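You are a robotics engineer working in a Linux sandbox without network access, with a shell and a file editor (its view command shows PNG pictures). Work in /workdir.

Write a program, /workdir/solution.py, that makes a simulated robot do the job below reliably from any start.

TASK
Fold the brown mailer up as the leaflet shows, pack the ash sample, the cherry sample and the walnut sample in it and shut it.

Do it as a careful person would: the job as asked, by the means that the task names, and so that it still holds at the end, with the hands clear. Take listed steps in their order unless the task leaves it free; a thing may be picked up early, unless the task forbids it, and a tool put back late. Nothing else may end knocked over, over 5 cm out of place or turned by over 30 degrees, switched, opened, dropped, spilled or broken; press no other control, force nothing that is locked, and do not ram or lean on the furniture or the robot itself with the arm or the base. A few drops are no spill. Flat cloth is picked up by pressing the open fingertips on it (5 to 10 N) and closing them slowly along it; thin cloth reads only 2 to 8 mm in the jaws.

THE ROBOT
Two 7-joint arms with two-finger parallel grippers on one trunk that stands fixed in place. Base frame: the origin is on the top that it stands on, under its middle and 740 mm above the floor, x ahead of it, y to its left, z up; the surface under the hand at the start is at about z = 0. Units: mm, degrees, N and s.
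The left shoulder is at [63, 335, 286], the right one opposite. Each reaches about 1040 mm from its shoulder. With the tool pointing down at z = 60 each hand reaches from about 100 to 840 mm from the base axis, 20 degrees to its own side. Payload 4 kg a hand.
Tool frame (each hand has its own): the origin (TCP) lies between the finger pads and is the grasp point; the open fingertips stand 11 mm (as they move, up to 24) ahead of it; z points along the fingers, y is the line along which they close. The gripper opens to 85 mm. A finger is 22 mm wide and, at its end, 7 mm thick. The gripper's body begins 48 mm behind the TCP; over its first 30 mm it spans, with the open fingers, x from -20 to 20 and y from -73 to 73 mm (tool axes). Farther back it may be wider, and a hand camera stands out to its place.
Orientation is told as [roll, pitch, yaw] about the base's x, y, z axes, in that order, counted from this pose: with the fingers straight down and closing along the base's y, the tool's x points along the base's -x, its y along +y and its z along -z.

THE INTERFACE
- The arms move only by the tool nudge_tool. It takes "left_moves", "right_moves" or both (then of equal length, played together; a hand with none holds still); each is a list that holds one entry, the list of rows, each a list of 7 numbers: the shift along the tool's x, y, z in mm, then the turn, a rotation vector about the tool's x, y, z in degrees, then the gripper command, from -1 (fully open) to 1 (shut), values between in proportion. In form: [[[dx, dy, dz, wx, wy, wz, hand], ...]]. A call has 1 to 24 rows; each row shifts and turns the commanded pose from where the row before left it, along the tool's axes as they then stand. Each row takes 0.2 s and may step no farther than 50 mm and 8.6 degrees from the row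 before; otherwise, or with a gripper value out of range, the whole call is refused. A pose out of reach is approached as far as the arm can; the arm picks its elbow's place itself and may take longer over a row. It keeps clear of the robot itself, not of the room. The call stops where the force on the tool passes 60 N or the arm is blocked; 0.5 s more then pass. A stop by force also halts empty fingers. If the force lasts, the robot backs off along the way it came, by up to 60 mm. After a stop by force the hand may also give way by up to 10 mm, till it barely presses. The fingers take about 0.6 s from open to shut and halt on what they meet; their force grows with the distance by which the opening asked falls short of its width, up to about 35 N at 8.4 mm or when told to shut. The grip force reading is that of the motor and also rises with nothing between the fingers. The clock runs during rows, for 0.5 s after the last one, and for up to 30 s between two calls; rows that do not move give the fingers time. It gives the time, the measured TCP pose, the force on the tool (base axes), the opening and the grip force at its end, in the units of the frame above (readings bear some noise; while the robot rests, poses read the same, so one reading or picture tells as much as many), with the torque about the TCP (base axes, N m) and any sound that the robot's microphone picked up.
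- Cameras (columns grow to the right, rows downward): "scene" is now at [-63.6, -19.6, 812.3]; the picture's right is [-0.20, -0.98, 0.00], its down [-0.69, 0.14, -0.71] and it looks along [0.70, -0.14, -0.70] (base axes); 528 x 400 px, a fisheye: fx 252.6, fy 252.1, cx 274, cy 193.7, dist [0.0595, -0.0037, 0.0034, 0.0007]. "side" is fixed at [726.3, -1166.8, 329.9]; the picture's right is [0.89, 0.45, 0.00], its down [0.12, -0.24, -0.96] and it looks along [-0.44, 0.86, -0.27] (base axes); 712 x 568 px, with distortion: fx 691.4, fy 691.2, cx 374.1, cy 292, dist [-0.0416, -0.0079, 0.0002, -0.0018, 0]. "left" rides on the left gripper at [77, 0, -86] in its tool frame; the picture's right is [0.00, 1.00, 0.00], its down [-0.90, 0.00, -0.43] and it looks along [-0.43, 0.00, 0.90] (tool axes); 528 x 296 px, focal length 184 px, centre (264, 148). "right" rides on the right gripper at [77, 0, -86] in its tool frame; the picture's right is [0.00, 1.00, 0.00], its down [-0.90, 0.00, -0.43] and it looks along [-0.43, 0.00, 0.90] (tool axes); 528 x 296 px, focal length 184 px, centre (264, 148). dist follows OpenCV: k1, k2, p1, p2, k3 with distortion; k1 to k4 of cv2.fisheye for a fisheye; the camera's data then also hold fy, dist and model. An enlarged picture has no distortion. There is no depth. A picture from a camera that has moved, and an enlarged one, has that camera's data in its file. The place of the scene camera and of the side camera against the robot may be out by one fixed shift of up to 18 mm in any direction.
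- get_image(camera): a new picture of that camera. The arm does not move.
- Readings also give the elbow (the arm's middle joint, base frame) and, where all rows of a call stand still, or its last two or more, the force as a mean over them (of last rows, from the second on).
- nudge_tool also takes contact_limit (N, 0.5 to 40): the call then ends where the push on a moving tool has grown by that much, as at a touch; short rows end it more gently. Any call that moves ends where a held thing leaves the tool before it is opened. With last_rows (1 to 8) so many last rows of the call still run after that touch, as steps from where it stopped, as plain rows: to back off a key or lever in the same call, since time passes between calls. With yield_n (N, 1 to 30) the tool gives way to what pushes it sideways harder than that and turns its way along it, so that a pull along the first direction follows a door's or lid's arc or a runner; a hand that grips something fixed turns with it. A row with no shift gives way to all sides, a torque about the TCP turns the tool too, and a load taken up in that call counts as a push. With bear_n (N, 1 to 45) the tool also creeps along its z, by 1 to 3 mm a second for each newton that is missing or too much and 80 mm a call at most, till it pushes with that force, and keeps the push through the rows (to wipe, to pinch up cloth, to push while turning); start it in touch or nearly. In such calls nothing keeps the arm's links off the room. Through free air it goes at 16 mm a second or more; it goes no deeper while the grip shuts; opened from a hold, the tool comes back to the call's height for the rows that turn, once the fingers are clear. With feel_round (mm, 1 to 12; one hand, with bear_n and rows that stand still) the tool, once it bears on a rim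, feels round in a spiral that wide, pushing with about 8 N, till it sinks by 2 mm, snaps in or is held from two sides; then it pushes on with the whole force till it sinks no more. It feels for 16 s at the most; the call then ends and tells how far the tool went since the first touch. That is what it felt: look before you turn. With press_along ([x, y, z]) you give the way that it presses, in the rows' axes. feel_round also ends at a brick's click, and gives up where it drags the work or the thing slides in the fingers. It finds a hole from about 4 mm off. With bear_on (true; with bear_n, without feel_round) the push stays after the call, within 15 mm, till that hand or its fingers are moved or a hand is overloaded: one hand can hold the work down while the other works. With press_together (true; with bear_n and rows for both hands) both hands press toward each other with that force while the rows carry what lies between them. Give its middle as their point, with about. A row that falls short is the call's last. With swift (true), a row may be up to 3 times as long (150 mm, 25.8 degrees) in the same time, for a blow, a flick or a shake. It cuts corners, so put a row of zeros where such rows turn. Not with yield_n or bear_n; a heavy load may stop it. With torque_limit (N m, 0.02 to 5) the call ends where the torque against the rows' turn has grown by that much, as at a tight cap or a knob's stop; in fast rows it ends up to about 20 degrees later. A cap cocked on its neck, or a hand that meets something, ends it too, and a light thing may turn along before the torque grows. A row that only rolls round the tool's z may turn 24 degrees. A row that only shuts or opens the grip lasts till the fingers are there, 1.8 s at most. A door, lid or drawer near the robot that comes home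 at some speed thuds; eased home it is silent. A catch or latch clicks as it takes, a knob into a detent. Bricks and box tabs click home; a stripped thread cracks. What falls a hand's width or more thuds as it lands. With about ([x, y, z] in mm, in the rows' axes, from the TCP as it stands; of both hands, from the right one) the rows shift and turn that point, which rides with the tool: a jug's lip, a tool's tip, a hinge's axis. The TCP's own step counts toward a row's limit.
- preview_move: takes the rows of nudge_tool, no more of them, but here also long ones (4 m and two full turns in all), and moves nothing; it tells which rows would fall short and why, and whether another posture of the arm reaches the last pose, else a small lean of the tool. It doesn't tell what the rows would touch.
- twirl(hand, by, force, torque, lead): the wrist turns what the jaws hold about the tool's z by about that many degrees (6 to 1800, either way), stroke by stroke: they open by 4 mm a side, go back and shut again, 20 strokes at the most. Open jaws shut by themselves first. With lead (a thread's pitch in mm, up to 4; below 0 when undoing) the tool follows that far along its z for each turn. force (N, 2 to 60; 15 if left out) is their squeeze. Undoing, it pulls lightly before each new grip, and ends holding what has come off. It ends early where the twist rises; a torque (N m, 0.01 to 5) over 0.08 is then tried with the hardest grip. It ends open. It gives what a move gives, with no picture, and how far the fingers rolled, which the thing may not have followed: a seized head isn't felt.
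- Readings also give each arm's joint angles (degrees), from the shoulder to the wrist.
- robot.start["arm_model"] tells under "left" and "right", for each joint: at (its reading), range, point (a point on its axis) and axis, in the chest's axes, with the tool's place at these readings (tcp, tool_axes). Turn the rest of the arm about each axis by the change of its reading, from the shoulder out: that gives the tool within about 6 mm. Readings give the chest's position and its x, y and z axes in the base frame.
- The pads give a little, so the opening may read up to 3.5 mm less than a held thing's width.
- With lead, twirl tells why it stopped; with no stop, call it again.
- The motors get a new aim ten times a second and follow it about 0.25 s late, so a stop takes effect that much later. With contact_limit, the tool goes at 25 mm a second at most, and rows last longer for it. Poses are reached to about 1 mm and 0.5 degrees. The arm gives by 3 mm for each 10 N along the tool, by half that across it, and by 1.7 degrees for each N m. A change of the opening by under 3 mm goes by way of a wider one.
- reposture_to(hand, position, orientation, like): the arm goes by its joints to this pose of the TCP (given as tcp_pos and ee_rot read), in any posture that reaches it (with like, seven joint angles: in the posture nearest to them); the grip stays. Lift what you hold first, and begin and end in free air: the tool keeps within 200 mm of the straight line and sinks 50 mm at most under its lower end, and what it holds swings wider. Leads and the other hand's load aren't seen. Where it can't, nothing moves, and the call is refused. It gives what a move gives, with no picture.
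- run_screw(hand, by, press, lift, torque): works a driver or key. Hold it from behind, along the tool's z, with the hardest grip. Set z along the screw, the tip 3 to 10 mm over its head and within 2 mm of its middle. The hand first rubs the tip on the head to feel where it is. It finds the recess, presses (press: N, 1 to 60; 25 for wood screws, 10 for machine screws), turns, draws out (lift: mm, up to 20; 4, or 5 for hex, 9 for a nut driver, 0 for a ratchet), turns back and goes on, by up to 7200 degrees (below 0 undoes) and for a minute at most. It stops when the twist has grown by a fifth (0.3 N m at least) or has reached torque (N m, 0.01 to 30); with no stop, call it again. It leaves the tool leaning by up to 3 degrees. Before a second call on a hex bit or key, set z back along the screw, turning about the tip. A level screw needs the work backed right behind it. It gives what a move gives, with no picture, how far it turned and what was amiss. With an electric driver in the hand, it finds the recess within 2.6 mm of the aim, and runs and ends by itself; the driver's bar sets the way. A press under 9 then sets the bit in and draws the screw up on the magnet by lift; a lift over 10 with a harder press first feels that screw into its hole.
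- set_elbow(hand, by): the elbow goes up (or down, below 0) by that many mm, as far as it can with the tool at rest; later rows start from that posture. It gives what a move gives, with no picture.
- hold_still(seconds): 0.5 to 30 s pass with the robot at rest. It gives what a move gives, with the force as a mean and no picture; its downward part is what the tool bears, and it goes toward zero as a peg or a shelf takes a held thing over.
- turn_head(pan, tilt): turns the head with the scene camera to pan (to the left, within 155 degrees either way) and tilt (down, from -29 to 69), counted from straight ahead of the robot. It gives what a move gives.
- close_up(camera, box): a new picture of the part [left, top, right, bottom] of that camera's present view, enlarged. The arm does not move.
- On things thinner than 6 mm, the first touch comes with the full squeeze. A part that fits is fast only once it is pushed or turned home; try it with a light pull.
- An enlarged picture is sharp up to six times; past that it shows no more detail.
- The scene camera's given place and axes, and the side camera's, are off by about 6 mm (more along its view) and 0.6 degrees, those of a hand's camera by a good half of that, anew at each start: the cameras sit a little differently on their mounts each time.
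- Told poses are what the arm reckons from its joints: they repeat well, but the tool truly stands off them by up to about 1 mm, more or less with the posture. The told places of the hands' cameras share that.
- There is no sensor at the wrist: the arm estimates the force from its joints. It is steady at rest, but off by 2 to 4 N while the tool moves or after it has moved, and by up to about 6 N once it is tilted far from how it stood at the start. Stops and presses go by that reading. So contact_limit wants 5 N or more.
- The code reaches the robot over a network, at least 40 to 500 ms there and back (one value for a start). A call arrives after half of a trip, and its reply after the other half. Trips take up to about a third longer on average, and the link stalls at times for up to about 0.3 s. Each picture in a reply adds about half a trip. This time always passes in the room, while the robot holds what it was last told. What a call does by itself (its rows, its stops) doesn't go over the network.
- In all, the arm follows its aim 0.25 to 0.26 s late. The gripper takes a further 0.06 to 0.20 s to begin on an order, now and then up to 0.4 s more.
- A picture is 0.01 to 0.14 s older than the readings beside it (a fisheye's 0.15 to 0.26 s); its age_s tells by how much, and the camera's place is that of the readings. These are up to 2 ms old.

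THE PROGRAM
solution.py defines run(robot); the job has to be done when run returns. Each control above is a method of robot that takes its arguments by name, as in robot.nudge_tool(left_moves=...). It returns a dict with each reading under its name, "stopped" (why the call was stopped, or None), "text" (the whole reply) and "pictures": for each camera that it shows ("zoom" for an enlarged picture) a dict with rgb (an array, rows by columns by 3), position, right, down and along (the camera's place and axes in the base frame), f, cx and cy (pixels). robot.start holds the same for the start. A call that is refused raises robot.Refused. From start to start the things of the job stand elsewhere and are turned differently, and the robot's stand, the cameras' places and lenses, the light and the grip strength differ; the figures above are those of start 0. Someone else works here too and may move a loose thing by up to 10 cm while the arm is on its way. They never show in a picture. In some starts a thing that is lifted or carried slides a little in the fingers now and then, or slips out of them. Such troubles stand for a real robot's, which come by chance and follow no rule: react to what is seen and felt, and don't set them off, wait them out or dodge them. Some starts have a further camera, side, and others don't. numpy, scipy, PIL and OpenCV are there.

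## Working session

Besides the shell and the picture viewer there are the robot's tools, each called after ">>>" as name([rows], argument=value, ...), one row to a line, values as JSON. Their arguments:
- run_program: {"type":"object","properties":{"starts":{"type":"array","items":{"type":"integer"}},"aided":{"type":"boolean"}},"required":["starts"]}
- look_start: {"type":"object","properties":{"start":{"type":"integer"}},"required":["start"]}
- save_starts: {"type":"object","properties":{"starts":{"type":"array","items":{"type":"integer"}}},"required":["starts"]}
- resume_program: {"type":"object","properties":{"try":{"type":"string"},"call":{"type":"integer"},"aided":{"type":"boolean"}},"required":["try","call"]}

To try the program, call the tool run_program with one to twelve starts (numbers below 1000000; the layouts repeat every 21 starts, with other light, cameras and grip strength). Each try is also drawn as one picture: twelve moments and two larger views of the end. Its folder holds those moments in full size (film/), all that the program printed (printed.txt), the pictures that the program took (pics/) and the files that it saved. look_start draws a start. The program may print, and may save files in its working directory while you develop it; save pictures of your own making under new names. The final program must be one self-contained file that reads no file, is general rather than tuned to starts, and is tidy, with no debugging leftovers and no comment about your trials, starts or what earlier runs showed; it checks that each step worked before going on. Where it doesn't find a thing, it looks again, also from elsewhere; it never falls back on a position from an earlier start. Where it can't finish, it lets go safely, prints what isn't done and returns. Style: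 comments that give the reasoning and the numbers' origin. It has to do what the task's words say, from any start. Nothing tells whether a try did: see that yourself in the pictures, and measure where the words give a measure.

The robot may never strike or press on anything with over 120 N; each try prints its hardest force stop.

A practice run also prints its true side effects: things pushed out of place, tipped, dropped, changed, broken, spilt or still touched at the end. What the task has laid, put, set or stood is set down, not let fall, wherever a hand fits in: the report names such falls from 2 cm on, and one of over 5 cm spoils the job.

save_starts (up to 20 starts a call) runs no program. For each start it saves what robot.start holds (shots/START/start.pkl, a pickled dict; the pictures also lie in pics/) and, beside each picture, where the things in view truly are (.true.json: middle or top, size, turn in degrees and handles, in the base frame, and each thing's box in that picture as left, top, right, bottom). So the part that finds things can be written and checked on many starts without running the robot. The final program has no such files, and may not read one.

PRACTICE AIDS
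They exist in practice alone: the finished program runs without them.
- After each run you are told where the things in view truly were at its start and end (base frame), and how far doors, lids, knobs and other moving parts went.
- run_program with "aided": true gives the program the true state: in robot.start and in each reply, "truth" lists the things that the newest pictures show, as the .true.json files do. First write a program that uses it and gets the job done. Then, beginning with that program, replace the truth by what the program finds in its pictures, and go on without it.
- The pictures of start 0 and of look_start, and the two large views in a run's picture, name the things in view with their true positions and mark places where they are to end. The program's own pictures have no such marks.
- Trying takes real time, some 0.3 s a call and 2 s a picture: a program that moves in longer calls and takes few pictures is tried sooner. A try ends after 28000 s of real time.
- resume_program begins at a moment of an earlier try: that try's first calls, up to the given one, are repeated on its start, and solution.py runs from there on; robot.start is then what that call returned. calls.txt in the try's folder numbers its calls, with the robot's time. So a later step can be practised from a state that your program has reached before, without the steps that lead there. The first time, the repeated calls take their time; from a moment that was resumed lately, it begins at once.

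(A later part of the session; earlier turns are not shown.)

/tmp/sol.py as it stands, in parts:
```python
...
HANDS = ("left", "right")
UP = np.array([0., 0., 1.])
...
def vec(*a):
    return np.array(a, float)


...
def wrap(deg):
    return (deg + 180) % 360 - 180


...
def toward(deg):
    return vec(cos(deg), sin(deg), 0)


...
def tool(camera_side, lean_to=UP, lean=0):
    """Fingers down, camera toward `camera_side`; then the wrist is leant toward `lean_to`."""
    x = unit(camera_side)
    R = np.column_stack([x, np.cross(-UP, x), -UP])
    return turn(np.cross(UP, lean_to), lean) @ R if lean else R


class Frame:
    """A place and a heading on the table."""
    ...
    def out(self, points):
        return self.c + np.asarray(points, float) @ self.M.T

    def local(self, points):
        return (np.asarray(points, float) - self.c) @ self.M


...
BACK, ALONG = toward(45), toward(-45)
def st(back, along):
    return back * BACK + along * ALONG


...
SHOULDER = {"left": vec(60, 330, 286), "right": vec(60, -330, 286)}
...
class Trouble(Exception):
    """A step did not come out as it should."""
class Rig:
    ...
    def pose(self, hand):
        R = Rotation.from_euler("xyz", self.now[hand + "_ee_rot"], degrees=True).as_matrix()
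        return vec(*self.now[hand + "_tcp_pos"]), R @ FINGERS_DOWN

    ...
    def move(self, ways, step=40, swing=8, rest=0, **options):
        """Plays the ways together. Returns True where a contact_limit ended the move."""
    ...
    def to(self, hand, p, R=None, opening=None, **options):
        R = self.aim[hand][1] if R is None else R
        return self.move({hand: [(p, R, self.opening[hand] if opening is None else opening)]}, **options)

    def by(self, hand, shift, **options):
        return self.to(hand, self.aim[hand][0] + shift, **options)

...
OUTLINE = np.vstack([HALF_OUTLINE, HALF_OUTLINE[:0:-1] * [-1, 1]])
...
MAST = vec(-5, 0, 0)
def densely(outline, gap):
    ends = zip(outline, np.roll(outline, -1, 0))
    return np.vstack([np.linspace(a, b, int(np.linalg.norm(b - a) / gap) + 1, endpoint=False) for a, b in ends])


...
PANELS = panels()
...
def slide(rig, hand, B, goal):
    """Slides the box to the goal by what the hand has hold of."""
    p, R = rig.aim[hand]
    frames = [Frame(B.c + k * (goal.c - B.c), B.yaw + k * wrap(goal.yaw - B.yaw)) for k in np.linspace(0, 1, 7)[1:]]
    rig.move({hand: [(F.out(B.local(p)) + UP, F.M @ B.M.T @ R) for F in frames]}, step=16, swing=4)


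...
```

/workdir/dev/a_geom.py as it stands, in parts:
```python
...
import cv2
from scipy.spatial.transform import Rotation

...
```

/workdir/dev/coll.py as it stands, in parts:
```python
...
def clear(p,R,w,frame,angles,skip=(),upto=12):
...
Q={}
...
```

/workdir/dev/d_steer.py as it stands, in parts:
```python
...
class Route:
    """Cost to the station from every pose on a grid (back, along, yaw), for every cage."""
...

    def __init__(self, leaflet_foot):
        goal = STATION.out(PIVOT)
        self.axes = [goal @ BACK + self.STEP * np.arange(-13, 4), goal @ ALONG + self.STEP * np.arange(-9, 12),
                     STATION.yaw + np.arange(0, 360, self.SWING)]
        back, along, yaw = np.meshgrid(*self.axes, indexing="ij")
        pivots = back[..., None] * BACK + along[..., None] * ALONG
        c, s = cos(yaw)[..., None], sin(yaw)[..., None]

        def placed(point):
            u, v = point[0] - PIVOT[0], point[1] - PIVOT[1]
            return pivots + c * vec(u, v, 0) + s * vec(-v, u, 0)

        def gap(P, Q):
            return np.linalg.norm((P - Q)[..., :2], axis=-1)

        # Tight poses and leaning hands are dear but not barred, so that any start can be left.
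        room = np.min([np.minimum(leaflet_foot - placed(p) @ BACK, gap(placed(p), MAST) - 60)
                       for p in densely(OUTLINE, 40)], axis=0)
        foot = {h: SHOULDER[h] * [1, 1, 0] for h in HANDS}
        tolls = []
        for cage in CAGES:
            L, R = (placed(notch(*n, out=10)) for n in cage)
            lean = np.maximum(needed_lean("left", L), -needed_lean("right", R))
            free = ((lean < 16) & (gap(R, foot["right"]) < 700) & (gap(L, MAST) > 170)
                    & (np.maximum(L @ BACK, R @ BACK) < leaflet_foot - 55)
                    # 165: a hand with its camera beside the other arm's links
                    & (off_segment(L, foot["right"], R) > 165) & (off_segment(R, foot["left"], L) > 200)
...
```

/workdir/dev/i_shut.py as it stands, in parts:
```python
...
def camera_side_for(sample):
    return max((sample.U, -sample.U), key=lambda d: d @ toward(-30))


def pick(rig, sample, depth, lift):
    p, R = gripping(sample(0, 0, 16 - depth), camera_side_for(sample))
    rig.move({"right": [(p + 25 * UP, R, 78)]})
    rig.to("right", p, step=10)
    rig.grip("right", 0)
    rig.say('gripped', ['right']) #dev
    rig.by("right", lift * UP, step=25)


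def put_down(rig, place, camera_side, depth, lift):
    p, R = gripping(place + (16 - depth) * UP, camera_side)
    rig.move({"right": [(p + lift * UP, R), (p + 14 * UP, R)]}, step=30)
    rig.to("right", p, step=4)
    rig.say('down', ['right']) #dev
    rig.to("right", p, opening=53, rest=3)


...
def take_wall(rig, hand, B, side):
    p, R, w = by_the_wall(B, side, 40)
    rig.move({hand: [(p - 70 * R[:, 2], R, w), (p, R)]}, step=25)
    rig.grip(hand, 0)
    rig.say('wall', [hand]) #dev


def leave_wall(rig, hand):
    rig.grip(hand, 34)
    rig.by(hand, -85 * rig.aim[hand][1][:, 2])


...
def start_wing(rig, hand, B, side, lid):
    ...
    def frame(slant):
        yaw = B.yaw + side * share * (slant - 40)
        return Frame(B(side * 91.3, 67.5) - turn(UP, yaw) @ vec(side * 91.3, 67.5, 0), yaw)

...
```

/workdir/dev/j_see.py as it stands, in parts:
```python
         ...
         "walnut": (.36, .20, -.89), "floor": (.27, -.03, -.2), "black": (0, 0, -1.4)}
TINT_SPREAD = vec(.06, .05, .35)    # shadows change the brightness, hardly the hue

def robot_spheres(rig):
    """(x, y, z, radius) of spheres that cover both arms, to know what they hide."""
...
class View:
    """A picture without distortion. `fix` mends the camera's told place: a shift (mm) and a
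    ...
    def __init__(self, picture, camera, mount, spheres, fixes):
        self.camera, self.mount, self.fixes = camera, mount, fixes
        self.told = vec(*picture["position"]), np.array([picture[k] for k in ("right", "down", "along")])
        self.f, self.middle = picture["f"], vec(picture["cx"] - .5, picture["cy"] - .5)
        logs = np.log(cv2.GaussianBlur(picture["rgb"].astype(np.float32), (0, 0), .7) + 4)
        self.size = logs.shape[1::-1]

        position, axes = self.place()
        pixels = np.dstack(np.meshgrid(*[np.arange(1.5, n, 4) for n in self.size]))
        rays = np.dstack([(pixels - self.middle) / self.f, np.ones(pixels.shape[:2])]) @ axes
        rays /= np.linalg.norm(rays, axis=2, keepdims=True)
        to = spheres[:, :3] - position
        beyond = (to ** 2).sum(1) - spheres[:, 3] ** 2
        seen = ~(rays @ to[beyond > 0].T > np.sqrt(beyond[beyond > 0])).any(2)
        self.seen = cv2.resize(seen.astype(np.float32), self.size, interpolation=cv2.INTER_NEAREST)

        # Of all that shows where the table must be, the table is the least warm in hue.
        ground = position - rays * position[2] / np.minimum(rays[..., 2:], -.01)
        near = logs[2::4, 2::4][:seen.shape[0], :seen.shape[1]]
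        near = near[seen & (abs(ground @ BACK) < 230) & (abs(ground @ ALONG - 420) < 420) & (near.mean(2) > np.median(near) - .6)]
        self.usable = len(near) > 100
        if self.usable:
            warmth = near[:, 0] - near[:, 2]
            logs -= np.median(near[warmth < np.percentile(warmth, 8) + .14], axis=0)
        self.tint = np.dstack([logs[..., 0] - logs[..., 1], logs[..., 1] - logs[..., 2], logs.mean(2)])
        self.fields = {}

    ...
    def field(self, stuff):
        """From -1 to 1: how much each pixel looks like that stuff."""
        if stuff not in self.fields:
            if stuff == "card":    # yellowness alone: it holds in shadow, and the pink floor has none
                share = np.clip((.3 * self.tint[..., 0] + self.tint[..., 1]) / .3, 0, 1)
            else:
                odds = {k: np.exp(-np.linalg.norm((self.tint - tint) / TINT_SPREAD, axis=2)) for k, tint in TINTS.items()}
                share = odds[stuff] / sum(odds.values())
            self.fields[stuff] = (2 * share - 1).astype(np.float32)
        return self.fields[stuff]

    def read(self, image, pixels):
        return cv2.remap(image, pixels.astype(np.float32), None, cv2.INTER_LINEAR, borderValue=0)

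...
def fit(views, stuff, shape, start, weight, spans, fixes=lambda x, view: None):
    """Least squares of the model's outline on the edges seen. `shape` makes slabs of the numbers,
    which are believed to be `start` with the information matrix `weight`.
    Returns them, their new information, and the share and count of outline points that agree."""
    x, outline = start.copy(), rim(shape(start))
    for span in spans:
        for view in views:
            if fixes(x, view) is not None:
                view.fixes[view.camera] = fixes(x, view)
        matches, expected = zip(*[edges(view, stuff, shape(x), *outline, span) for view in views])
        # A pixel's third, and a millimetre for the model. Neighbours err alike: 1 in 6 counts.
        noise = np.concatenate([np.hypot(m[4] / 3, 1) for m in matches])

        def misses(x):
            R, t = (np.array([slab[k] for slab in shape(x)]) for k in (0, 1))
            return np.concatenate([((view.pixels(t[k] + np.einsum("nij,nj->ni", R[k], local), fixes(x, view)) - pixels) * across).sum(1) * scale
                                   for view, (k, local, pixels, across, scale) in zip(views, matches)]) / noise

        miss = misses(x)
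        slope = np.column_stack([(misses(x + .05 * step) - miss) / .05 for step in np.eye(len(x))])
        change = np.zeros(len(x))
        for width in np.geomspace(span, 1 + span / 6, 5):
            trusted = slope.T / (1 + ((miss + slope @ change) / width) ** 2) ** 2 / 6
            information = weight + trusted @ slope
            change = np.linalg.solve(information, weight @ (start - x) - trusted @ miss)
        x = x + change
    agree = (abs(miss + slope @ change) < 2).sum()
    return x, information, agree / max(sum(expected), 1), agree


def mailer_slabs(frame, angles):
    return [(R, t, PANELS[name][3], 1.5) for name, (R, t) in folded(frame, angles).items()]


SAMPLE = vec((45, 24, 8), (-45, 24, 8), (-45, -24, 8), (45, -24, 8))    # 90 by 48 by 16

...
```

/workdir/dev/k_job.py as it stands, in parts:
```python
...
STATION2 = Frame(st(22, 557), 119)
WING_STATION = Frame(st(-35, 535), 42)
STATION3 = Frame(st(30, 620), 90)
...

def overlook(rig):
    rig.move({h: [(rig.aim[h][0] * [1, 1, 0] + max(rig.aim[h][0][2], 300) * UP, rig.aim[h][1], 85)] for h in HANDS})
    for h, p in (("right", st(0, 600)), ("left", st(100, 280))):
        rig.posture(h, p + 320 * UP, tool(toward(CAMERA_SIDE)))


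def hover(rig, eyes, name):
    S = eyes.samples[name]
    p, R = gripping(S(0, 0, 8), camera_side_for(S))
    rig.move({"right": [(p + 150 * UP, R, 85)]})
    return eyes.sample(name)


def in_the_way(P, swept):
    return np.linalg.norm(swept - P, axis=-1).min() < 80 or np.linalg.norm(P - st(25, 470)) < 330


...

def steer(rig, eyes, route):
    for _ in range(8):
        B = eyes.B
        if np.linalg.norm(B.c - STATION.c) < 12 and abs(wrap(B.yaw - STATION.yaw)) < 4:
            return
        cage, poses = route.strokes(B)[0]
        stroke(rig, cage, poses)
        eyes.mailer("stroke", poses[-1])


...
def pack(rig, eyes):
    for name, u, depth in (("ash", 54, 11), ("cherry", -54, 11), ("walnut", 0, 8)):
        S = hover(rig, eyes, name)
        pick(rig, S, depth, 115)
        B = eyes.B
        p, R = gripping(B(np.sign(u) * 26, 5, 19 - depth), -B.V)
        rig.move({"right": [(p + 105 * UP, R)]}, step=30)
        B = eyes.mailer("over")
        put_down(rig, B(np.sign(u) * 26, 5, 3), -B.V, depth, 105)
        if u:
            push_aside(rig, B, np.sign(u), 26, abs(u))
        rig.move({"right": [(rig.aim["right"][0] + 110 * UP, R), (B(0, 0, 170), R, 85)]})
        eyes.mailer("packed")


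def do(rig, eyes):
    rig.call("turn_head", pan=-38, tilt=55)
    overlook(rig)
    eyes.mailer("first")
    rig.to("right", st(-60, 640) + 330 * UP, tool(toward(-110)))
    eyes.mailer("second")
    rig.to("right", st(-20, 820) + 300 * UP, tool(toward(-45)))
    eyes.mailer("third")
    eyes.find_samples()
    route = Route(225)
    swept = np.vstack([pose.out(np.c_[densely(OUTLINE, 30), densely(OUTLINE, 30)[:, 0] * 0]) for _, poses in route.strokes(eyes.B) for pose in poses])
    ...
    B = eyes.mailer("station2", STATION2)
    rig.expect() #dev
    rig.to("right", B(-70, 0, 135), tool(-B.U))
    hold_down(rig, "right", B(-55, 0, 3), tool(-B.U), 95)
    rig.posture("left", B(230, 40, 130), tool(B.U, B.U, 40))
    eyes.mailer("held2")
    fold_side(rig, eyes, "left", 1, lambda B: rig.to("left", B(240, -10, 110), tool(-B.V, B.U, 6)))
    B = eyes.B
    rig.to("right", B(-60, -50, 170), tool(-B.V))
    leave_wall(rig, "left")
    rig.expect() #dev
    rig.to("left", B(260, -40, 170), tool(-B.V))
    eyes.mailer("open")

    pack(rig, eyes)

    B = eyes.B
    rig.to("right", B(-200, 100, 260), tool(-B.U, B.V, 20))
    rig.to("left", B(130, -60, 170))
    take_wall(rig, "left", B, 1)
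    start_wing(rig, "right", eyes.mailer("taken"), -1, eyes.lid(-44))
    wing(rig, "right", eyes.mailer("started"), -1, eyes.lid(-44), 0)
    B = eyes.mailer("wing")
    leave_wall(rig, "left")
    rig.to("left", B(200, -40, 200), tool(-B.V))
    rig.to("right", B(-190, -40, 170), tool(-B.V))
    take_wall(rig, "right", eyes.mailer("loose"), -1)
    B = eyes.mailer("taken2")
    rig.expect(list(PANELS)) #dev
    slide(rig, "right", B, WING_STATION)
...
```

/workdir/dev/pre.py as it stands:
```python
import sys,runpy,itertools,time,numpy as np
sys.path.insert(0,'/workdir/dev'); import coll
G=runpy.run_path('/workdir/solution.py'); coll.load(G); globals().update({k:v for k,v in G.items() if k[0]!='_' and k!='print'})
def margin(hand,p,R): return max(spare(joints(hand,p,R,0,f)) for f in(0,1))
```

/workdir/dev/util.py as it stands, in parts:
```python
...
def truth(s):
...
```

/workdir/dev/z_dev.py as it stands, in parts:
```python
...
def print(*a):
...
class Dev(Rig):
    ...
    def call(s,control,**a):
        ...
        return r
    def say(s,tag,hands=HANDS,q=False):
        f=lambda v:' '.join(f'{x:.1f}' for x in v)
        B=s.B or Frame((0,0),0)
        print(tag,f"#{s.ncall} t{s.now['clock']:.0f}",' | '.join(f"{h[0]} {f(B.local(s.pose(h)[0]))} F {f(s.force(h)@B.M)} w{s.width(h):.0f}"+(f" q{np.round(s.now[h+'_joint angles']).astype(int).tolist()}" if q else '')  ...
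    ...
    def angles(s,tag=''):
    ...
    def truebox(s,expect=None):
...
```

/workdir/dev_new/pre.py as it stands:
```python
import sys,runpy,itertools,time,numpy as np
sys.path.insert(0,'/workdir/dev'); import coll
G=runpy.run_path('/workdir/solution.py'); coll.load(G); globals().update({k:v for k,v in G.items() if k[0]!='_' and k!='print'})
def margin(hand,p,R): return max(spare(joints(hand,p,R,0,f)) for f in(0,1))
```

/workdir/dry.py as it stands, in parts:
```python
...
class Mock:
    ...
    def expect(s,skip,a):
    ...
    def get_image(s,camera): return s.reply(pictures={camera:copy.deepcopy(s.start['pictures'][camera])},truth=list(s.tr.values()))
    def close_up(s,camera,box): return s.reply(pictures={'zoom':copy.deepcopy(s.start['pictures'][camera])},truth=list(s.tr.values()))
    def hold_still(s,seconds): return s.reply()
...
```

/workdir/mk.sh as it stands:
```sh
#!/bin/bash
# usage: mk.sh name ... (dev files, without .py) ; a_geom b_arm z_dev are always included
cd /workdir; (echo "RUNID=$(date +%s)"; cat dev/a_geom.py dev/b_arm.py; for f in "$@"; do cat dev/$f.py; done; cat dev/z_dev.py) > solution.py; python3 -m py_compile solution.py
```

View /workdir/pics/a.png

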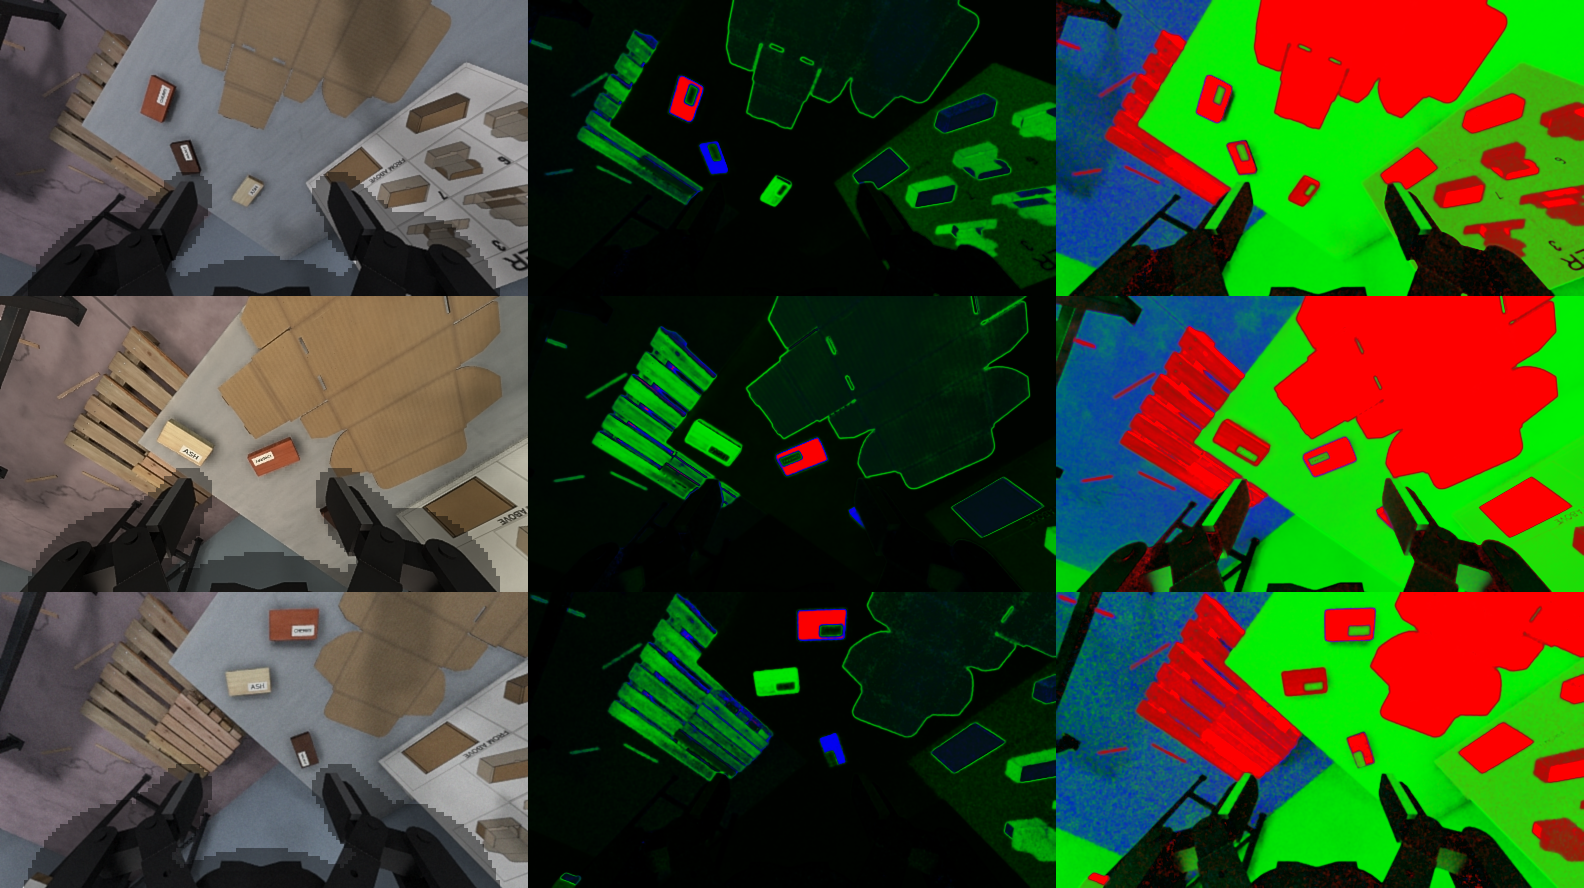

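```bash
cd /workdir && python3 - <<'E'
p='dev/j_see.py'; s=open(p).read()
s=s.replace('''                share = odds[stuff] / sum(odds.values())
''','''                share = cv2.morphologyEx(odds[stuff] / sum(odds.values()), cv2.MORPH_OPEN, np.ones((3, 3)))
                filled = np.zeros(share.shape, np.uint8)    # the white label is part of the sample
                for blob in cv2.findContours((share > .5).astype(np.uint8), cv2.RETR_EXTERNAL, cv2.CHAIN_APPROX_SIMPLE)[0]:
                    hull = cv2.convexHull(blob)
                    if cv2.contourArea(blob) > .45 * cv2.contourArea(hull):
                        cv2.fillConvexPoly(filled, hull, 1)
                share = np.maximum(share, cv2.blur(filled.astype(np.float32), (3, 3)))
''')
old=s[s.index("        miss = misses(x)\n"):s.index("def mailer_slabs")]
new='''        miss = misses(x)
        slope = [(misses(x + .05 * step) - miss) / .05 for step in np.eye(len(x))]
        # Blur makes the stuff look a little larger or smaller all round: one more unknown a view.
        owner, scale = np.repeat(range(len(views)), [len(m[0]) for m in matches]), np.concatenate([m[4] for m in matches])
        slope = np.column_stack(slope + [(owner == k) * scale / noise for k in range(len(views))])
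        prior, pull = block_diag(weight, np.eye(len(views)) / .7 ** 2), np.r_[weight @ (start - x), np.zeros(len(views))]
        change = np.zeros(len(prior))
        for width in np.geomspace(span, 1 + span / 6, 5):
            trusted = slope.T / (1 + ((miss + slope @ change) / width) ** 2) ** 2 / 6
            covariance = np.linalg.inv(prior + trusted @ slope)
            change = covariance @ (pull - trusted @ miss)
        x = x + change[:len(x)]
    agree = (abs(miss + slope @ change) < 2).sum()
    return x, covariance[:len(x), :len(x)], agree / max(sum(expected), 1), agree


'''
s=s.replace(old,new).replace("their new information,","their covariance,"); open(p,'w').write(s)
p='dev/a_geom.py'; s=open(p).read()
s=s.replace("from scipy.spatial.transform","from scipy.linalg import block_diag\nfrom scipy.spatial.transform"); open(p,'w').write(s)
E
./mk.sh c_blank h_model d_steer f_prim g_fold i_shut j_see k_job y_stub && timeout 500 python3 /tmp/z.py
```

```text
0 a q0.75 sh0.81/29 e -1 -3 -0 c q0.78 sh0.86/31 e -2 -4 1 w q0.73 sh0.70/19 e 2 -4 -2 | M q0.92 sh0.83/107 e -1 0 -0.3 0.2 0.2 0.1
1 a q0.77 sh0.79/26 e 10 -6 -2 c q0.82 sh0.97/35 e 2 -3 1 w q0.53 sh0.00/0 e -101 -339 79 | M q0.91 sh0.85/119 e 1 -3 0.4 0.2 0.2 0.1
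2 a q0.81 sh1.00/36 e 5 1 -0 c q0.53 sh0.47/17 e 5 0 7 w q0.56 sh0.42/15 e -5 6 25 | M q0.91 sh0.97/114 e 5 -2 0.4 0.2 0.2 0.1
3 a q0.84 sh1.00/36 e -1 -1 -1 c q0.66 sh0.67/24 e 0 -2 -1 w q0.75 sh1.00/13 e 1 4 8 | M q0.89 sh0.91/85 e -1 -1 0.2 0.2 0.2 0.1
4 a q0.78 sh0.92/33 e 4 0 -1 c q0.65 sh0.39/11 e -6 10 23 w q0.81 sh1.00/36 e 0 1 1 | M q0.92 sh0.90/94 e 3 2 -0.2 0.2 0.2 0.0
5 a q0.82 sh0.94/34 e -1 1 -0 c q0.54 sh0.58/21 e 1 -1 1 w q0.55 sh0.36/13 e -12 -3 27 | M q0.90 sh0.93/139 e -0 -0 0.4 0.2 0.2 0.1
6 a q0.86 sh1.00/36 e 2 -0 0 c q0.60 sh0.42/15 e 8 5 28 w q0.58 sh0.42/15 e -12 -2 24 | M q0.88 sh0.95/130 e 2 -5 0.3 0.2 0.2 0.0
7 a q0.85 sh1.00/36 e -1 -0 -0 c q0.67 sh0.69/25 e 1 1 -0 w q0.63 sh0.33/12 e -1 9 19 | M q0.86 sh0.75/81 e -1 3 -0.4 0.2 0.2 0.0
8 a q0.84 sh0.89/32 e 1 -4 0 c q0.67 sh0.72/26 e -2 0 0 w q0.68 sh0.72/26 e -2 0 1 | M q0.91 sh0.90/114 e -1 -2 -0.0 0.2 0.2 0.0
9 a q0.86 sh1.00/36 e 3 -1 0 c q0.65 sh0.78/28 e 3 0 1 w q0.66 sh0.70/21 e 3 -1 -1 | M q0.93 sh0.85/92 e 2 -5 0.3 0.2 0.2 0.1
10 a q0.86 sh0.81/29 e 3 -5 -1 c q0.61 sh0.58/21 e 4 -6 -1 w q0.65 sh0.69/25 e 4 -5 -0 | M q0.89 sh0.91/109 e 3 -4 -0.5 0.2 0.2 0.1
11 a q0.82 sh0.81/29 e -5 2 1 c q0.65 sh0.47/17 e -12 -2 23 w q0.57 sh0.36/13 e 4 3 25 | M q0.90 sh0.87/101 e -5 -0 0.2 0.2 0.2 0.0
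12 a q0.82 sh0.83/30 e -3 -8 -2 c q0.65 sh0.61/22 e -3 -3 -2 w q0.60 sh0.58/21 e -2 -2 -0 | M q0.93 sh0.87/109 e -4 -3 -0.2 0.2 0.2 0.0
13 a q0.77 sh0.78/28 e -10 -5 -1 c q0.61 sh0.69/25 e -5 -5 -1 w q0.79 sh0.92/33 e -3 0 -1 | M q0.89 sh0.88/105 e -1 -6 0.7 0.2 0.2 0.0
14 a q0.84 sh1.00/36 e -2 -3 1 c q0.64 sh0.44/16 e 5 -4 21 w q0.66 sh0.67/24 e -1 -4 -1 | M q0.87 sh0.76/97 e -7 -1 0.1 0.2 0.2 0.0
15 a q0.83 sh1.00/36 e 1 1 -0 c q0.64 sh0.47/17 e 11 7 21 w q0.57 sh0.67/2 e 16 -23 79 | M q0.91 sh0.83/67 e 1 6 0.2 0.2 0.2 0.0
16 a q0.84 sh0.92/33 e 2 0 -1 c q0.60 sh0.44/16 e -8 -1 0 w q0.60 sh0.44/16 e -2 2 0 | M q0.85 sh0.88/114 e 5 -4 0.0 0.2 0.2 0.0
17 a q0.82 sh0.83/30 e 0 -2 -0 c q0.64 sh0.64/23 e -0 -2 1 w q0.75 sh0.97/35 e -0 -2 0 | M q0.90 sh0.95/135 e 2 -2 0.3 0.2 0.2 0.0
18 a q0.81 sh1.00/36 e 1 1 0 c q0.65 sh0.44/16 e -9 -5 22 w q0.64 sh0.39/12 e -8 -7 18 | M q0.90 sh0.89/108 e 2 -2 -0.2 0.2 0.2 0.0
19 a q0.25 sh0.14/5 e 43 2 30 c q0.71 sh0.81/29 e 3 0 0 w q0.58 sh0.61/22 e 2 1 -1 | M q0.88 sh0.93/120 e 3 1 0.0 0.2 0.2 0.0
```

```bash
cd /workdir && python3 - <<'E'
p='dev/j_see.py'; s=open(p).read()
s=s.replace("near = logs[2::4, 2::4][:seen.shape[0], :seen.shape[1]]","near = cv2.resize(logs, seen.shape[::-1], interpolation=cv2.INTER_AREA)")
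s=s.replace('''                share = cv2.morphologyEx(odds[stuff] / sum(odds.values()), cv2.MORPH_OPEN, np.ones((3, 3)))
''','''                share = odds[stuff] / sum(odds.values())
            if stuff in WOODS:
                share = cv2.morphologyEx(share, cv2.MORPH_OPEN, np.ones((3, 3)))
''')
s=s.replace("TINT_SPREAD =",'WOODS = ("ash", "cherry", "walnut")\nTINT_SPREAD =')
s+='''

def table_grid(back, along):
    return back[:, None, None] * BACK + along[None, :, None] * ALONG


class Eyes:
    def __init__(self, rig):
        self.rig, self.B, self.angles, self.samples = rig, None, {}, {}
        self.fixes = {camera: np.zeros(6) for camera in ("scene", *HANDS)}
        rig.call("turn_head", pan=-38, tilt=55)
        self.lenses = {"scene": rig.call("get_image", camera="scene")["pictures"]["scene"],
                       **{hand: rig.robot.start["pictures"][hand] for hand in HANDS}}
        self.homes = {camera: self.mount(camera) for camera in self.lenses}

    def mount(self, camera):
        return self.rig.pose(camera) if camera in HANDS else (np.zeros(3), np.eye(3))

    def window(self, camera, points):
        """The part of the camera's picture that holds the points."""
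        lens, (p0, R0), (p, R) = self.lenses[camera], self.homes[camera], self.mount(camera)
        d = (p0 + (points - p) @ R @ R0.T - lens["position"]) @ np.array([lens[k] for k in ("right", "down", "along")]).T
        slope, size = d[:, :2] / np.maximum(d[:, 2:], 1), np.array(lens["rgb"].shape[1::-1])
        if lens.get("model") == "fisheye":
            r = np.linalg.norm(slope, axis=1, keepdims=True)
            slope *= np.arctan(r) * (1 + lens["dist"][0] * np.arctan(r) ** 2) / r
        pixels = np.clip(vec(lens["cx"], lens["cy"]) + lens["f"] * slope, 0, size)
        low, high = np.floor(pixels.min(0)), np.ceil(pixels.max(0))
        return [int(n) for n in (*low, *high)] if (high - low).min() > 24 else None

    def view(self, camera, points=None, margin=0):
        """A picture, enlarged to the points and a margin round them if they are given."""
        if points is None:
            picture = self.rig.call("get_image", camera=camera)["pictures"][camera]
        else:
            box = self.window(camera, np.vstack([points + margin * toward(a) for a in range(0, 360, 45)]))
            if box is None:
                return None
            picture = self.rig.call("close_up", camera=camera, box=box)["pictures"]["zoom"]
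        self.rig.keep(camera, picture) #dev
        return View(picture, camera, self.mount(camera)[1], robot_spheres(self.rig), self.fixes)

    def table_end(self, views):
        along = np.arange(600, 1100, 4.)
        evidence = sum(view.evidence("table", table_grid(np.arange(-220, 0, 4.), along)) for view in views)
        return along[np.cumsum(np.sign(np.percentile(evidence, 75, axis=0))).argmax()]
'''
open(p,'w').write(s)

p='dev/k_job.py'; s=open(p).read()
old=s[s.index("def in_the_way"):s.index("def steer")]
new='''def gap(frame, half, points):
    """Distance from a rectangle on the table to the nearest of the points."""
    return np.linalg.norm(np.maximum(abs(frame.local(points)[:, :2]) - half, 0), axis=1).min()


SAMPLE_RIM = densely(SAMPLE, 12)


def in_the_work(S):
    """Whether a sample lies where the mailer or the hands come down to the table at the stations."""
    rim = S.out(SAMPLE_RIM)
    return (rim @ ALONG < np.interp(rim @ BACK, (-175, -155, -35, -15), (612, 660, 672, 772))).any()


def parking_plan(samples, swept, table_end):
    def crowded(A, B):    # 14 by 50: the open fingers
        return min(gap(P, half, Q.out(SAMPLE_RIM)) for P, Q in ((A, B), (B, A)) for half in ((55, 34), (14, 50))) == 0

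    spots = [Frame(st(back, along), yaw) for back in range(-230, 170, 10) for along in range(640, 900, 10) for yaw in (-45, 45)]
    spots = [S for S in spots if not in_the_work(S) and np.linalg.norm((S.c - SHOULDER["right"])[:2]) < 680
             and (S.out(SAMPLE) @ ALONG).max() < table_end - 4 and (S.out(SAMPLE) @ BACK).min() > -255]
    dear = np.array([15 * max(25 - gap(S, (45, 24), swept), 0) + 3 * max(S.c @ ALONG + 80 - table_end, 0) for S in spots])
    for pull in (0, 10):    # the nearest places, or, on a short table, packed into its front corner
        places, plan = dict(samples), {}
        for name in sorted(samples, key=lambda n: samples[n].c @ (BACK - ALONG)):
            if in_the_work(samples[name]) or gap(samples[name], (45, 24), swept) < 20:
                cost = dear + [np.linalg.norm(S.c - samples[name].c) + pull * S.c @ (BACK - ALONG) for S in spots]
                plan[name] = next((spots[i] for i in cost.argsort() if not any(crowded(spots[i], places[n]) for n in places if n != name)), None)
                places[name] = plan[name] or samples[name]
        if all(plan.values()):
            return plan
    raise Trouble("there is no room to lay the samples aside")


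def park(rig, eyes, swept):
    for name, spot in parking_plan(eyes.samples, swept, eyes.end).items():
        S = hover(rig, eyes, name)
        pick(rig, S, 11, 26)
        put_down(rig, spot.c, camera_side_for(spot), 11, 26)
        rig.by("right", 150 * UP)
        eyes.samples[name] = spot
        eyes.sample(name)


'''
s=s.replace(old,new)
s=s.replace('''    rig.call("turn_head", pan=-38, tilt=55)\n''','')
s=s.replace('''    overlook(rig)
    eyes.mailer("parked")
    steer(rig, eyes, route)''','''    overlook(rig)
    eyes.mailer("parked")
    steer(rig, eyes, Route(225, [S.c for S in eyes.samples.values()]))''')
s=s.replace('''    rig.to("right", B(-60, -50, 170), tool(-B.V))
    leave_wall(rig, "left")
    rig.expect() #dev
    rig.to("left", B(260, -40, 170), tool(-B.V))
    eyes.mailer("open")
''','''    rig.to("right", B(-160, -50, 200), tool(-B.V))
    rig.expect(list(PANELS)) #dev
    slide(rig, "left", B, PACK_STATION)
    rig.expect(box=PACK_STATION) #dev
    B = PACK_STATION
    leave_wall(rig, "left")
    rig.expect() #dev
    rig.to("left", B(PL, -40, 170), tool(-B.V))
    eyes.mailer("open", B)
''')
s=s.replace('''    rig.to("right", B(-200, 100, 260), tool(-B.U, B.V, 20))
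    rig.to("left", B(130, -60, 170))
    take_wall(rig, "left", B, 1)
    start_wing(rig, "right", eyes.mailer("taken"), -1, eyes.lid(-44))
''','''    rig.move({"right": [(B(-120, -20, 280), tool(-B.V)), (STATION2(-200, 100, 280), tool(-B.U, B.V, 20))]})
    rig.to("left", B(130, -60, 170))
    take_wall(rig, "left", B, 1)
    B = eyes.mailer("taken")
    rig.expect(list(PANELS)) #dev
    slide(rig, "left", B, STATION2)
    rig.expect(box=STATION2) #dev
    start_wing(rig, "right", eyes.mailer("slid", STATION2), -1, eyes.lid(-44))
''')
s=s.replace("WING_STATION = ","PACK_STATION = Frame(st(30, 475), 119)\nPL = 230\nWING_STATION = ")
open(p,'w').write(s)

p='dev/d_steer.py'; s=open(p).read()
s=s.replace("def __init__(self, leaflet_foot):","def __init__(self, leaflet_foot, samples=()):")
s=s.replace('''        room = np.min([np.minimum(leaflet_foot - placed(p) @ BACK, gap(placed(p), MAST) - 60)
                       for p in densely(OUTLINE, 40)], axis=0)
''','''        room = np.min([np.min([leaflet_foot - P @ BACK, gap(P, MAST) - 60] + [gap(P, S) - 45 for S in samples], axis=0)
                       for P in map(placed, densely(OUTLINE, 40))], axis=0)
''')
open(p,'w').write(s)

p='dev/i_shut.py'; s=open(p).read()
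s=s.replace('(p + 25 * UP, R, 78)]','(p + 25 * UP, R, 70)]')
open(p,'w').write(s)

p='dev/z_dev.py'; s=open(p).read()
s=s.replace("    def say(s,tag","""    kept=[]
    def keep(s,camera,p):
        if type(s.robot).__name__!='Mock': s.kept.append(dict(camera=camera,pic={k:v for k,v in p.items() if k!='rgb'},png=cv2.imencode('.png',p['rgb'])[1].tobytes(),now={k:v for k,v in s.now.items() if k not in('pictures','truth')}))
    def say(s,tag""")
open(p,'w').write(s)

s=open('dry.py').read()
s=s.replace("pictures={'zoom':copy.deepcopy(s.start['pictures'][camera])}","pictures={'zoom':copy.deepcopy(s.start['pictures'][camera])}")
open('dry.py','w').write(s)
E
cat > dev/y_stub.py <<'E'


import pickle, os
class Stub(Eyes):
    def __init__(s,rig): super().__init__(rig); s.k=0; s.mock=type(rig.robot).__name__=='Mock'; s.all=[]
    def dump(s,tag):
        b=s.rig; s.k+=1
        if not s.mock: pickle.dump(dict(pics=b.kept[:],truth=dict(b.truth),fresh=b.fresh),open(f'v{s.k:02d}_{tag}.pkl','wb'))
        b.kept.clear()
    def mailer(s,tag,guess=None):
        b=s.rig
        if guess is not None: b.expect(box=guess)
        G=guess or s.B
        if G is None: t=b.truth['brown mailer']; G=Frame(t['centre'],t['yaw'])
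        flat=tag in('first','second','third','parked','stroke','station','front')
        P=G.out(np.c_[OUTLINE,OUTLINE[:,0]*0]) if flat else G.out([(u,v,z) for u in(-150,150) for v,z in((-80,0),(80,0),(190,200))]+([(u,0,0) for u in(-245,245)] if not getattr(s,'sides',0) else []))
        if tag=='open': s.sides=1
        if not s.mock:
            V=[s.view('left'),s.view('right'),s.view('scene',P,45)]
            if tag in('second','third'): s.all.append(V[1])
            if tag in('packed','end','over'): s.view('right',G.out([(u,v,z) for u in(-105,105) for v in(-65,65) for z in(0,70)]),15)
        s.dump(tag)
        b.B=G; b.say(tag,q=tag in('held','locked','held2','taken','wing2','anchored')); b.angles(tag); s.B=b.truebox()
        if tag in('packed','end'): print('   samples',[(s.B.local(b.truth[n+' sample']['centre']).round().tolist(),round(wrap(b.truth[n+' sample']['yaw']-s.B.yaw))) for n in s.samples])
        return s.B
    def find_samples(s):
        s.samples={n:Frame(s.rig.truth[n+' sample']['centre'],s.rig.truth[n+' sample']['yaw']) for n in WOODS}
        s.end=float(os.environ.get('END',955)) if s.mock else s.table_end(s.all); print('table end',s.end)
        if not s.mock:
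            for n in WOODS: s.view('right',s.samples[n].c[None],90)
            s.dump('samples')
    def sample(s,n):
        if not s.mock:
            s.view('right',s.samples[n].c[None],150); s.dump('sample_'+n); t=s.rig.truth[n+' sample']
            d=np.linalg.norm(s.samples[n].c[:2]-t['centre'][:2]); print('   sample',n,'off %.1f'%d,round(s.samples[n].c@BACK),round(s.samples[n].c@ALONG))
            s.samples[n]=Frame(t['centre'],t['yaw'])
        else: print('sample',n,round(s.samples[n].c@BACK),round(s.samples[n].c@ALONG),s.samples[n].yaw)
        return s.samples[n]
    def ang(s,n,d): return d if s.mock else s.rig.truth['brown mailer '+n]['now']
    def lid(s,d): return s.ang('back wall',85)+s.ang('lid',d)
    def tuck(s,d): return s.ang('tuck flap',d)
def main(b):
    b.look=lambda *a,**k:None
    do(b,Stub(b))
E
./mk.sh c_blank h_model d_steer f_prim g_fold i_shut j_see k_job y_stub; END=757 V=1 R=4 python3 dry.py 2 | grep -E "^sample|WORST|Error|Trouble|calls|DRY|^stroke"; END=858 V=1 R=4 python3 dry.py 15 | grep -E "^sample|WORST|Error|Trouble|calls|DRY|^stroke";  END=757 C=260-330 python3 dry.py 2 | cut -c1-260
```

```text
    raise Trouble("there is no room to lay the samples aside")
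<run_path>.Trouble: there is no room to lay the samples aside
calls 7 clock 16 elbow s max 209
sample ash -149 688 131.0
sample ash -160 720 45.0
sample cherry -9 664 -87.0
sample cherry -60 750 -45.0
sample walnut 136 748 79.0
sample walnut 140 800 45.0
stroke #41 t84 l 176.3 80.5 93.8 F 0.0 0.0 0.0 w0 | r -176.3 -80.5 93.8 F 0.0 0.0 0.0 w0
stroke #45 t92 l 174.7 -75.2 93.8 F 0.0 0.0 0.0 w0 | r -174.7 75.2 93.8 F 0.0 0.0 0.0 w0
sample ash -160 720 45.0
sample cherry -60 750 -45.0
sample walnut 140 800 45.0
calls 283 clock 577 elbow s max 329
WORST (joint+20, wall-30) right joint 27 #40; left leaflet 27 #54; hand hand 6 #59; right leaflet 34 #98; left joint 33 #148; left wall 25 #145; left mast 29 #149; left arm right 27 #183
Traceback (most recent call last):
  File "/workdir/solution.py", line 1455, in run
    try: main(Dev(robot))
         ~~~~^^^^^^^^^^^^
  File "/workdir/solution.py", line 1383, in main
    do(b,Stub(b))
    ~~^^^^^^^^^^^
  File "/workdir/solution.py", line 1254, in do
    park(rig, eyes, swept)
    ~~~~^^^^^^^^^^^^^^^^^^
  File "/workdir/solution.py", line 1199, in park
    for name, spot in parking_plan(eyes.samples, swept, eyes.end).items():
                      ~~~~~~~~~~~~^^^^^^^^^^^^^^^^^^^^^^^^^^^^^^^
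  File "/workdir/solution.py", line 1195, in parking_plan
    raise Trouble("there is no room to lay the samples aside")
<run_path>.Trouble: there is no room to lay the samples aside


calls 7 clock 16 elbow s max 209
```

```bash
cd /workdir && sed -i 's/(-175, -155, -35, -15), (612, 660, 672, 772)/(-175, -155, -35, -15), (610, 650, 660, 770)/; s/for along in range(640, 900, 10) for yaw in (-45, 45)\]/for along in np.arange(table_end - 48, 630, -10) for yaw in (-45, 45)]/; s/\n//' dev/k_job.py && python3 - <<'E'
p='/workdir/dev/k_job.py'; s=open(p).read()
s=s.replace("and (S.out(SAMPLE) @ ALONG).max() < table_end - 4 and","and")
open(p,'w').write(s)
E
./mk.sh c_blank h_model d_steer f_prim g_fold i_shut j_see k_job y_stub; END=757 V=1 R=4 python3 dry.py 2 | grep -E "^sample|WORST|Error|Trouble|calls|DRY|^stroke|^open|^slid|^taken"; END=757 C=185-245 python3 dry.py 2 | cut -c1-260
```

```text
sample ash -129 663 95.0
sample ash -230 709 -45.0
sample cherry -141 528 91.0
sample cherry -150 709 -45.0
sample walnut 83 684 22.0
sample walnut -70 709 -45.0
stroke #42 t81 l -175.4 -78.3 94.2 F 0.0 0.0 0.0 w0 | r 108.1 259.5 95.9 F 0.0 0.0 0.0 w0
stroke #46 t90 l 174.7 -75.2 93.8 F 0.0 0.0 0.0 w0 | r -174.7 75.2 93.8 F 0.0 0.0 0.0 w0
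open #185 t376 l 230.0 -40.0 170.0 F 0.0 0.0 0.0 w34 | r -241.0 -64.9 200.0 F 0.0 0.0 0.0 w0
sample ash -230 709 -45.0
sample cherry -150 709 -45.0
sample walnut -70 709 -45.0
taken #223 t445 l 99.4 -35.1 67.1 F 0.0 0.0 0.0 w0 q[43, 57, -24, 66, 3, 60, -87] | r -281.0 85.1 280.0 F 0.0 0.0 0.0 w85 q[-57, 18, -9, 94, -19, 65, -5]
slid #224 t447 l 99.4 -35.1 68.1 F 0.0 0.0 0.0 w0 | r -200.0 100.0 280.0 F 0.0 0.0 0.0 w85
taken2 #242 t486 l 200.0 -40.0 200.0 F 0.0 0.0 0.0 w34 | r -99.4 -35.1 67.1 F 0.0 0.0 0.0 w0
calls 284 clock 576 elbow s max 329
WORST (joint+20, wall-30) right joint 23 #21; left mast 24 #43; left leaflet 27 #56; hand hand 6 #60; right leaflet 30 #99; left joint 33 #149; left wall 21 #146; left arm right 15 #184
#185 do left arm right 20
#191 do/pack r tip (wing, -1) 0; r finger (wing, -1) 0
#223 do/take_wall l link front 7; l tip (front ear, 1) 0; l finger (front ear, 1) 0; l tip (outer, 1) 0; l finger (outer, 1) 0; l link (outer, 1) 6; l finger (top, 1) 0; l link (top, 1) 4; l tip (inner, 1) 0; l finger (inner, 1) 0; l link (inner, 1) 6
#227 do/start_wing/twist r body tuck 0
#228 do/start_wing/twist r body tuck 2
#233 do/wing/play r link tuck 0
#235 do/wing/play r link tuck 0
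#242 do/take_wall r link front 7; r tip (front ear, -1) 0; r finger (front ear, -1) 0; r tip (outer, -1) 0; r finger (outer, -1) 0; r link (outer, -1) 6; r finger (top, -1) 0; r link (top, -1) 4; r tip (inner, -1) 0; r finger (inner, -1) 0; r link (inner, -1) 
ok
calls 284 clock 576 elbow s max 329
```

```bash
cd /workdir && python3 - <<'E'
p='/workdir/dev/k_job.py'; s=open(p).read()
s=s.replace('rig.to("right", B(-160, -50, 200), tool(-B.V))','rig.to("right", B(-170, 0, 200), tool(-B.V))').replace("st(30, 475), 119","st(45, 480), 119")
s=s.replace('''        pick(rig, S, depth, 115)
        B = eyes.B
''','''        pick(rig, S, depth, 115)
        B = eyes.B
        rig.to("right", B(-240, 0, rig.aim["right"][0][2]), tool(toward(-10)))
''')
s=s.replace('''        eyes.mailer("packed")
''','''        eyes.mailer("packed")
        rig.to("right", B(-240, 0, 170), tool(toward(-10)))
''')
s=s.replace('''rig.move({"right": [(B(-120, -20, 280), tool(-B.V)), (STATION2(-200, 100, 280), tool(-B.U, B.V, 20))]})''','''rig.to("right", STATION2(-200, 100, 280), tool(-B.U, B.V, 20))''')
open(p,'w').write(s)
E
./mk.sh c_blank h_model d_steer f_prim g_fold i_shut j_see k_job y_stub; END=757 V=1 R=170 python3 dry.py 2 | grep -E "WORST|Error|Trouble|calls|DRY"; END=757 C=180-232 python3 dry.py 2 | cut -c1-160;  for s in 1 4 13 14 19 15; do R=4 python3 dry.py $s | grep -v ^ok; done
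```

```text
calls 290 clock 581 elbow s max 329
WORST (joint+20, wall-30) left arm right 25 #173; hand hand 16 #174; right joint 31 #195
#181 do hand hand 24
#229 do/take_wall l link front 7; l tip (front ear, 1) 0; l finger (front ear, 1) 0; l tip (outer, 1) 0; l finger (outer, 1) 0; l link (outer, 1) 6; l finger (t
ok
calls 290 clock 581 elbow s max 329
calls 285 clock 577 elbow s max 329
WORST (joint+20, wall-30) right leaflet 24 #24; right joint 26 #37; left leaflet 27 #50; hand hand 6 #55; left joint 33 #144; left wall 25 #141; left mast 29 #145; left arm right 28 #168
calls 267 clock 548 elbow s max 329
WORST (joint+20, wall-30) right joint 26 #21; left leaflet 27 #33; hand hand 6 #37; right leaflet 30 #76; left joint 33 #126; left wall 21 #123; left mast 29 #127; left arm right 25 #150
calls 285 clock 581 elbow s max 329
WORST (joint+20, wall-30) right leaflet 24 #23; right joint 26 #37; left leaflet 27 #51; hand hand 6 #55; left joint 33 #144; left wall 21 #141; left mast 29 #145; left arm right 25 #168
calls 284 clock 576 elbow s max 329
WORST (joint+20, wall-30) right joint 26 #36; left leaflet 27 #49; hand hand 6 #54; right leaflet 34 #93; left joint 33 #143; left wall 25 #140; left mast 29 #144; left arm right 28 #167
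calls 285 clock 583 elbow s max 329
WORST (joint+20, wall-30) right joint 26 #37; left leaflet 27 #50; hand hand 6 #55; right leaflet 34 #94; left joint 33 #144; left wall 25 #141; left mast 29 #145; left arm right 28 #168
calls 289 clock 584 elbow s max 329
WORST (joint+20, wall-30) right joint 27 #40; left mast 28 #152; left leaflet 26 #54; hand hand 6 #59; right leaflet 27 #98; left joint 33 #148; left wall 21 #143; left arm right 27 #172
```

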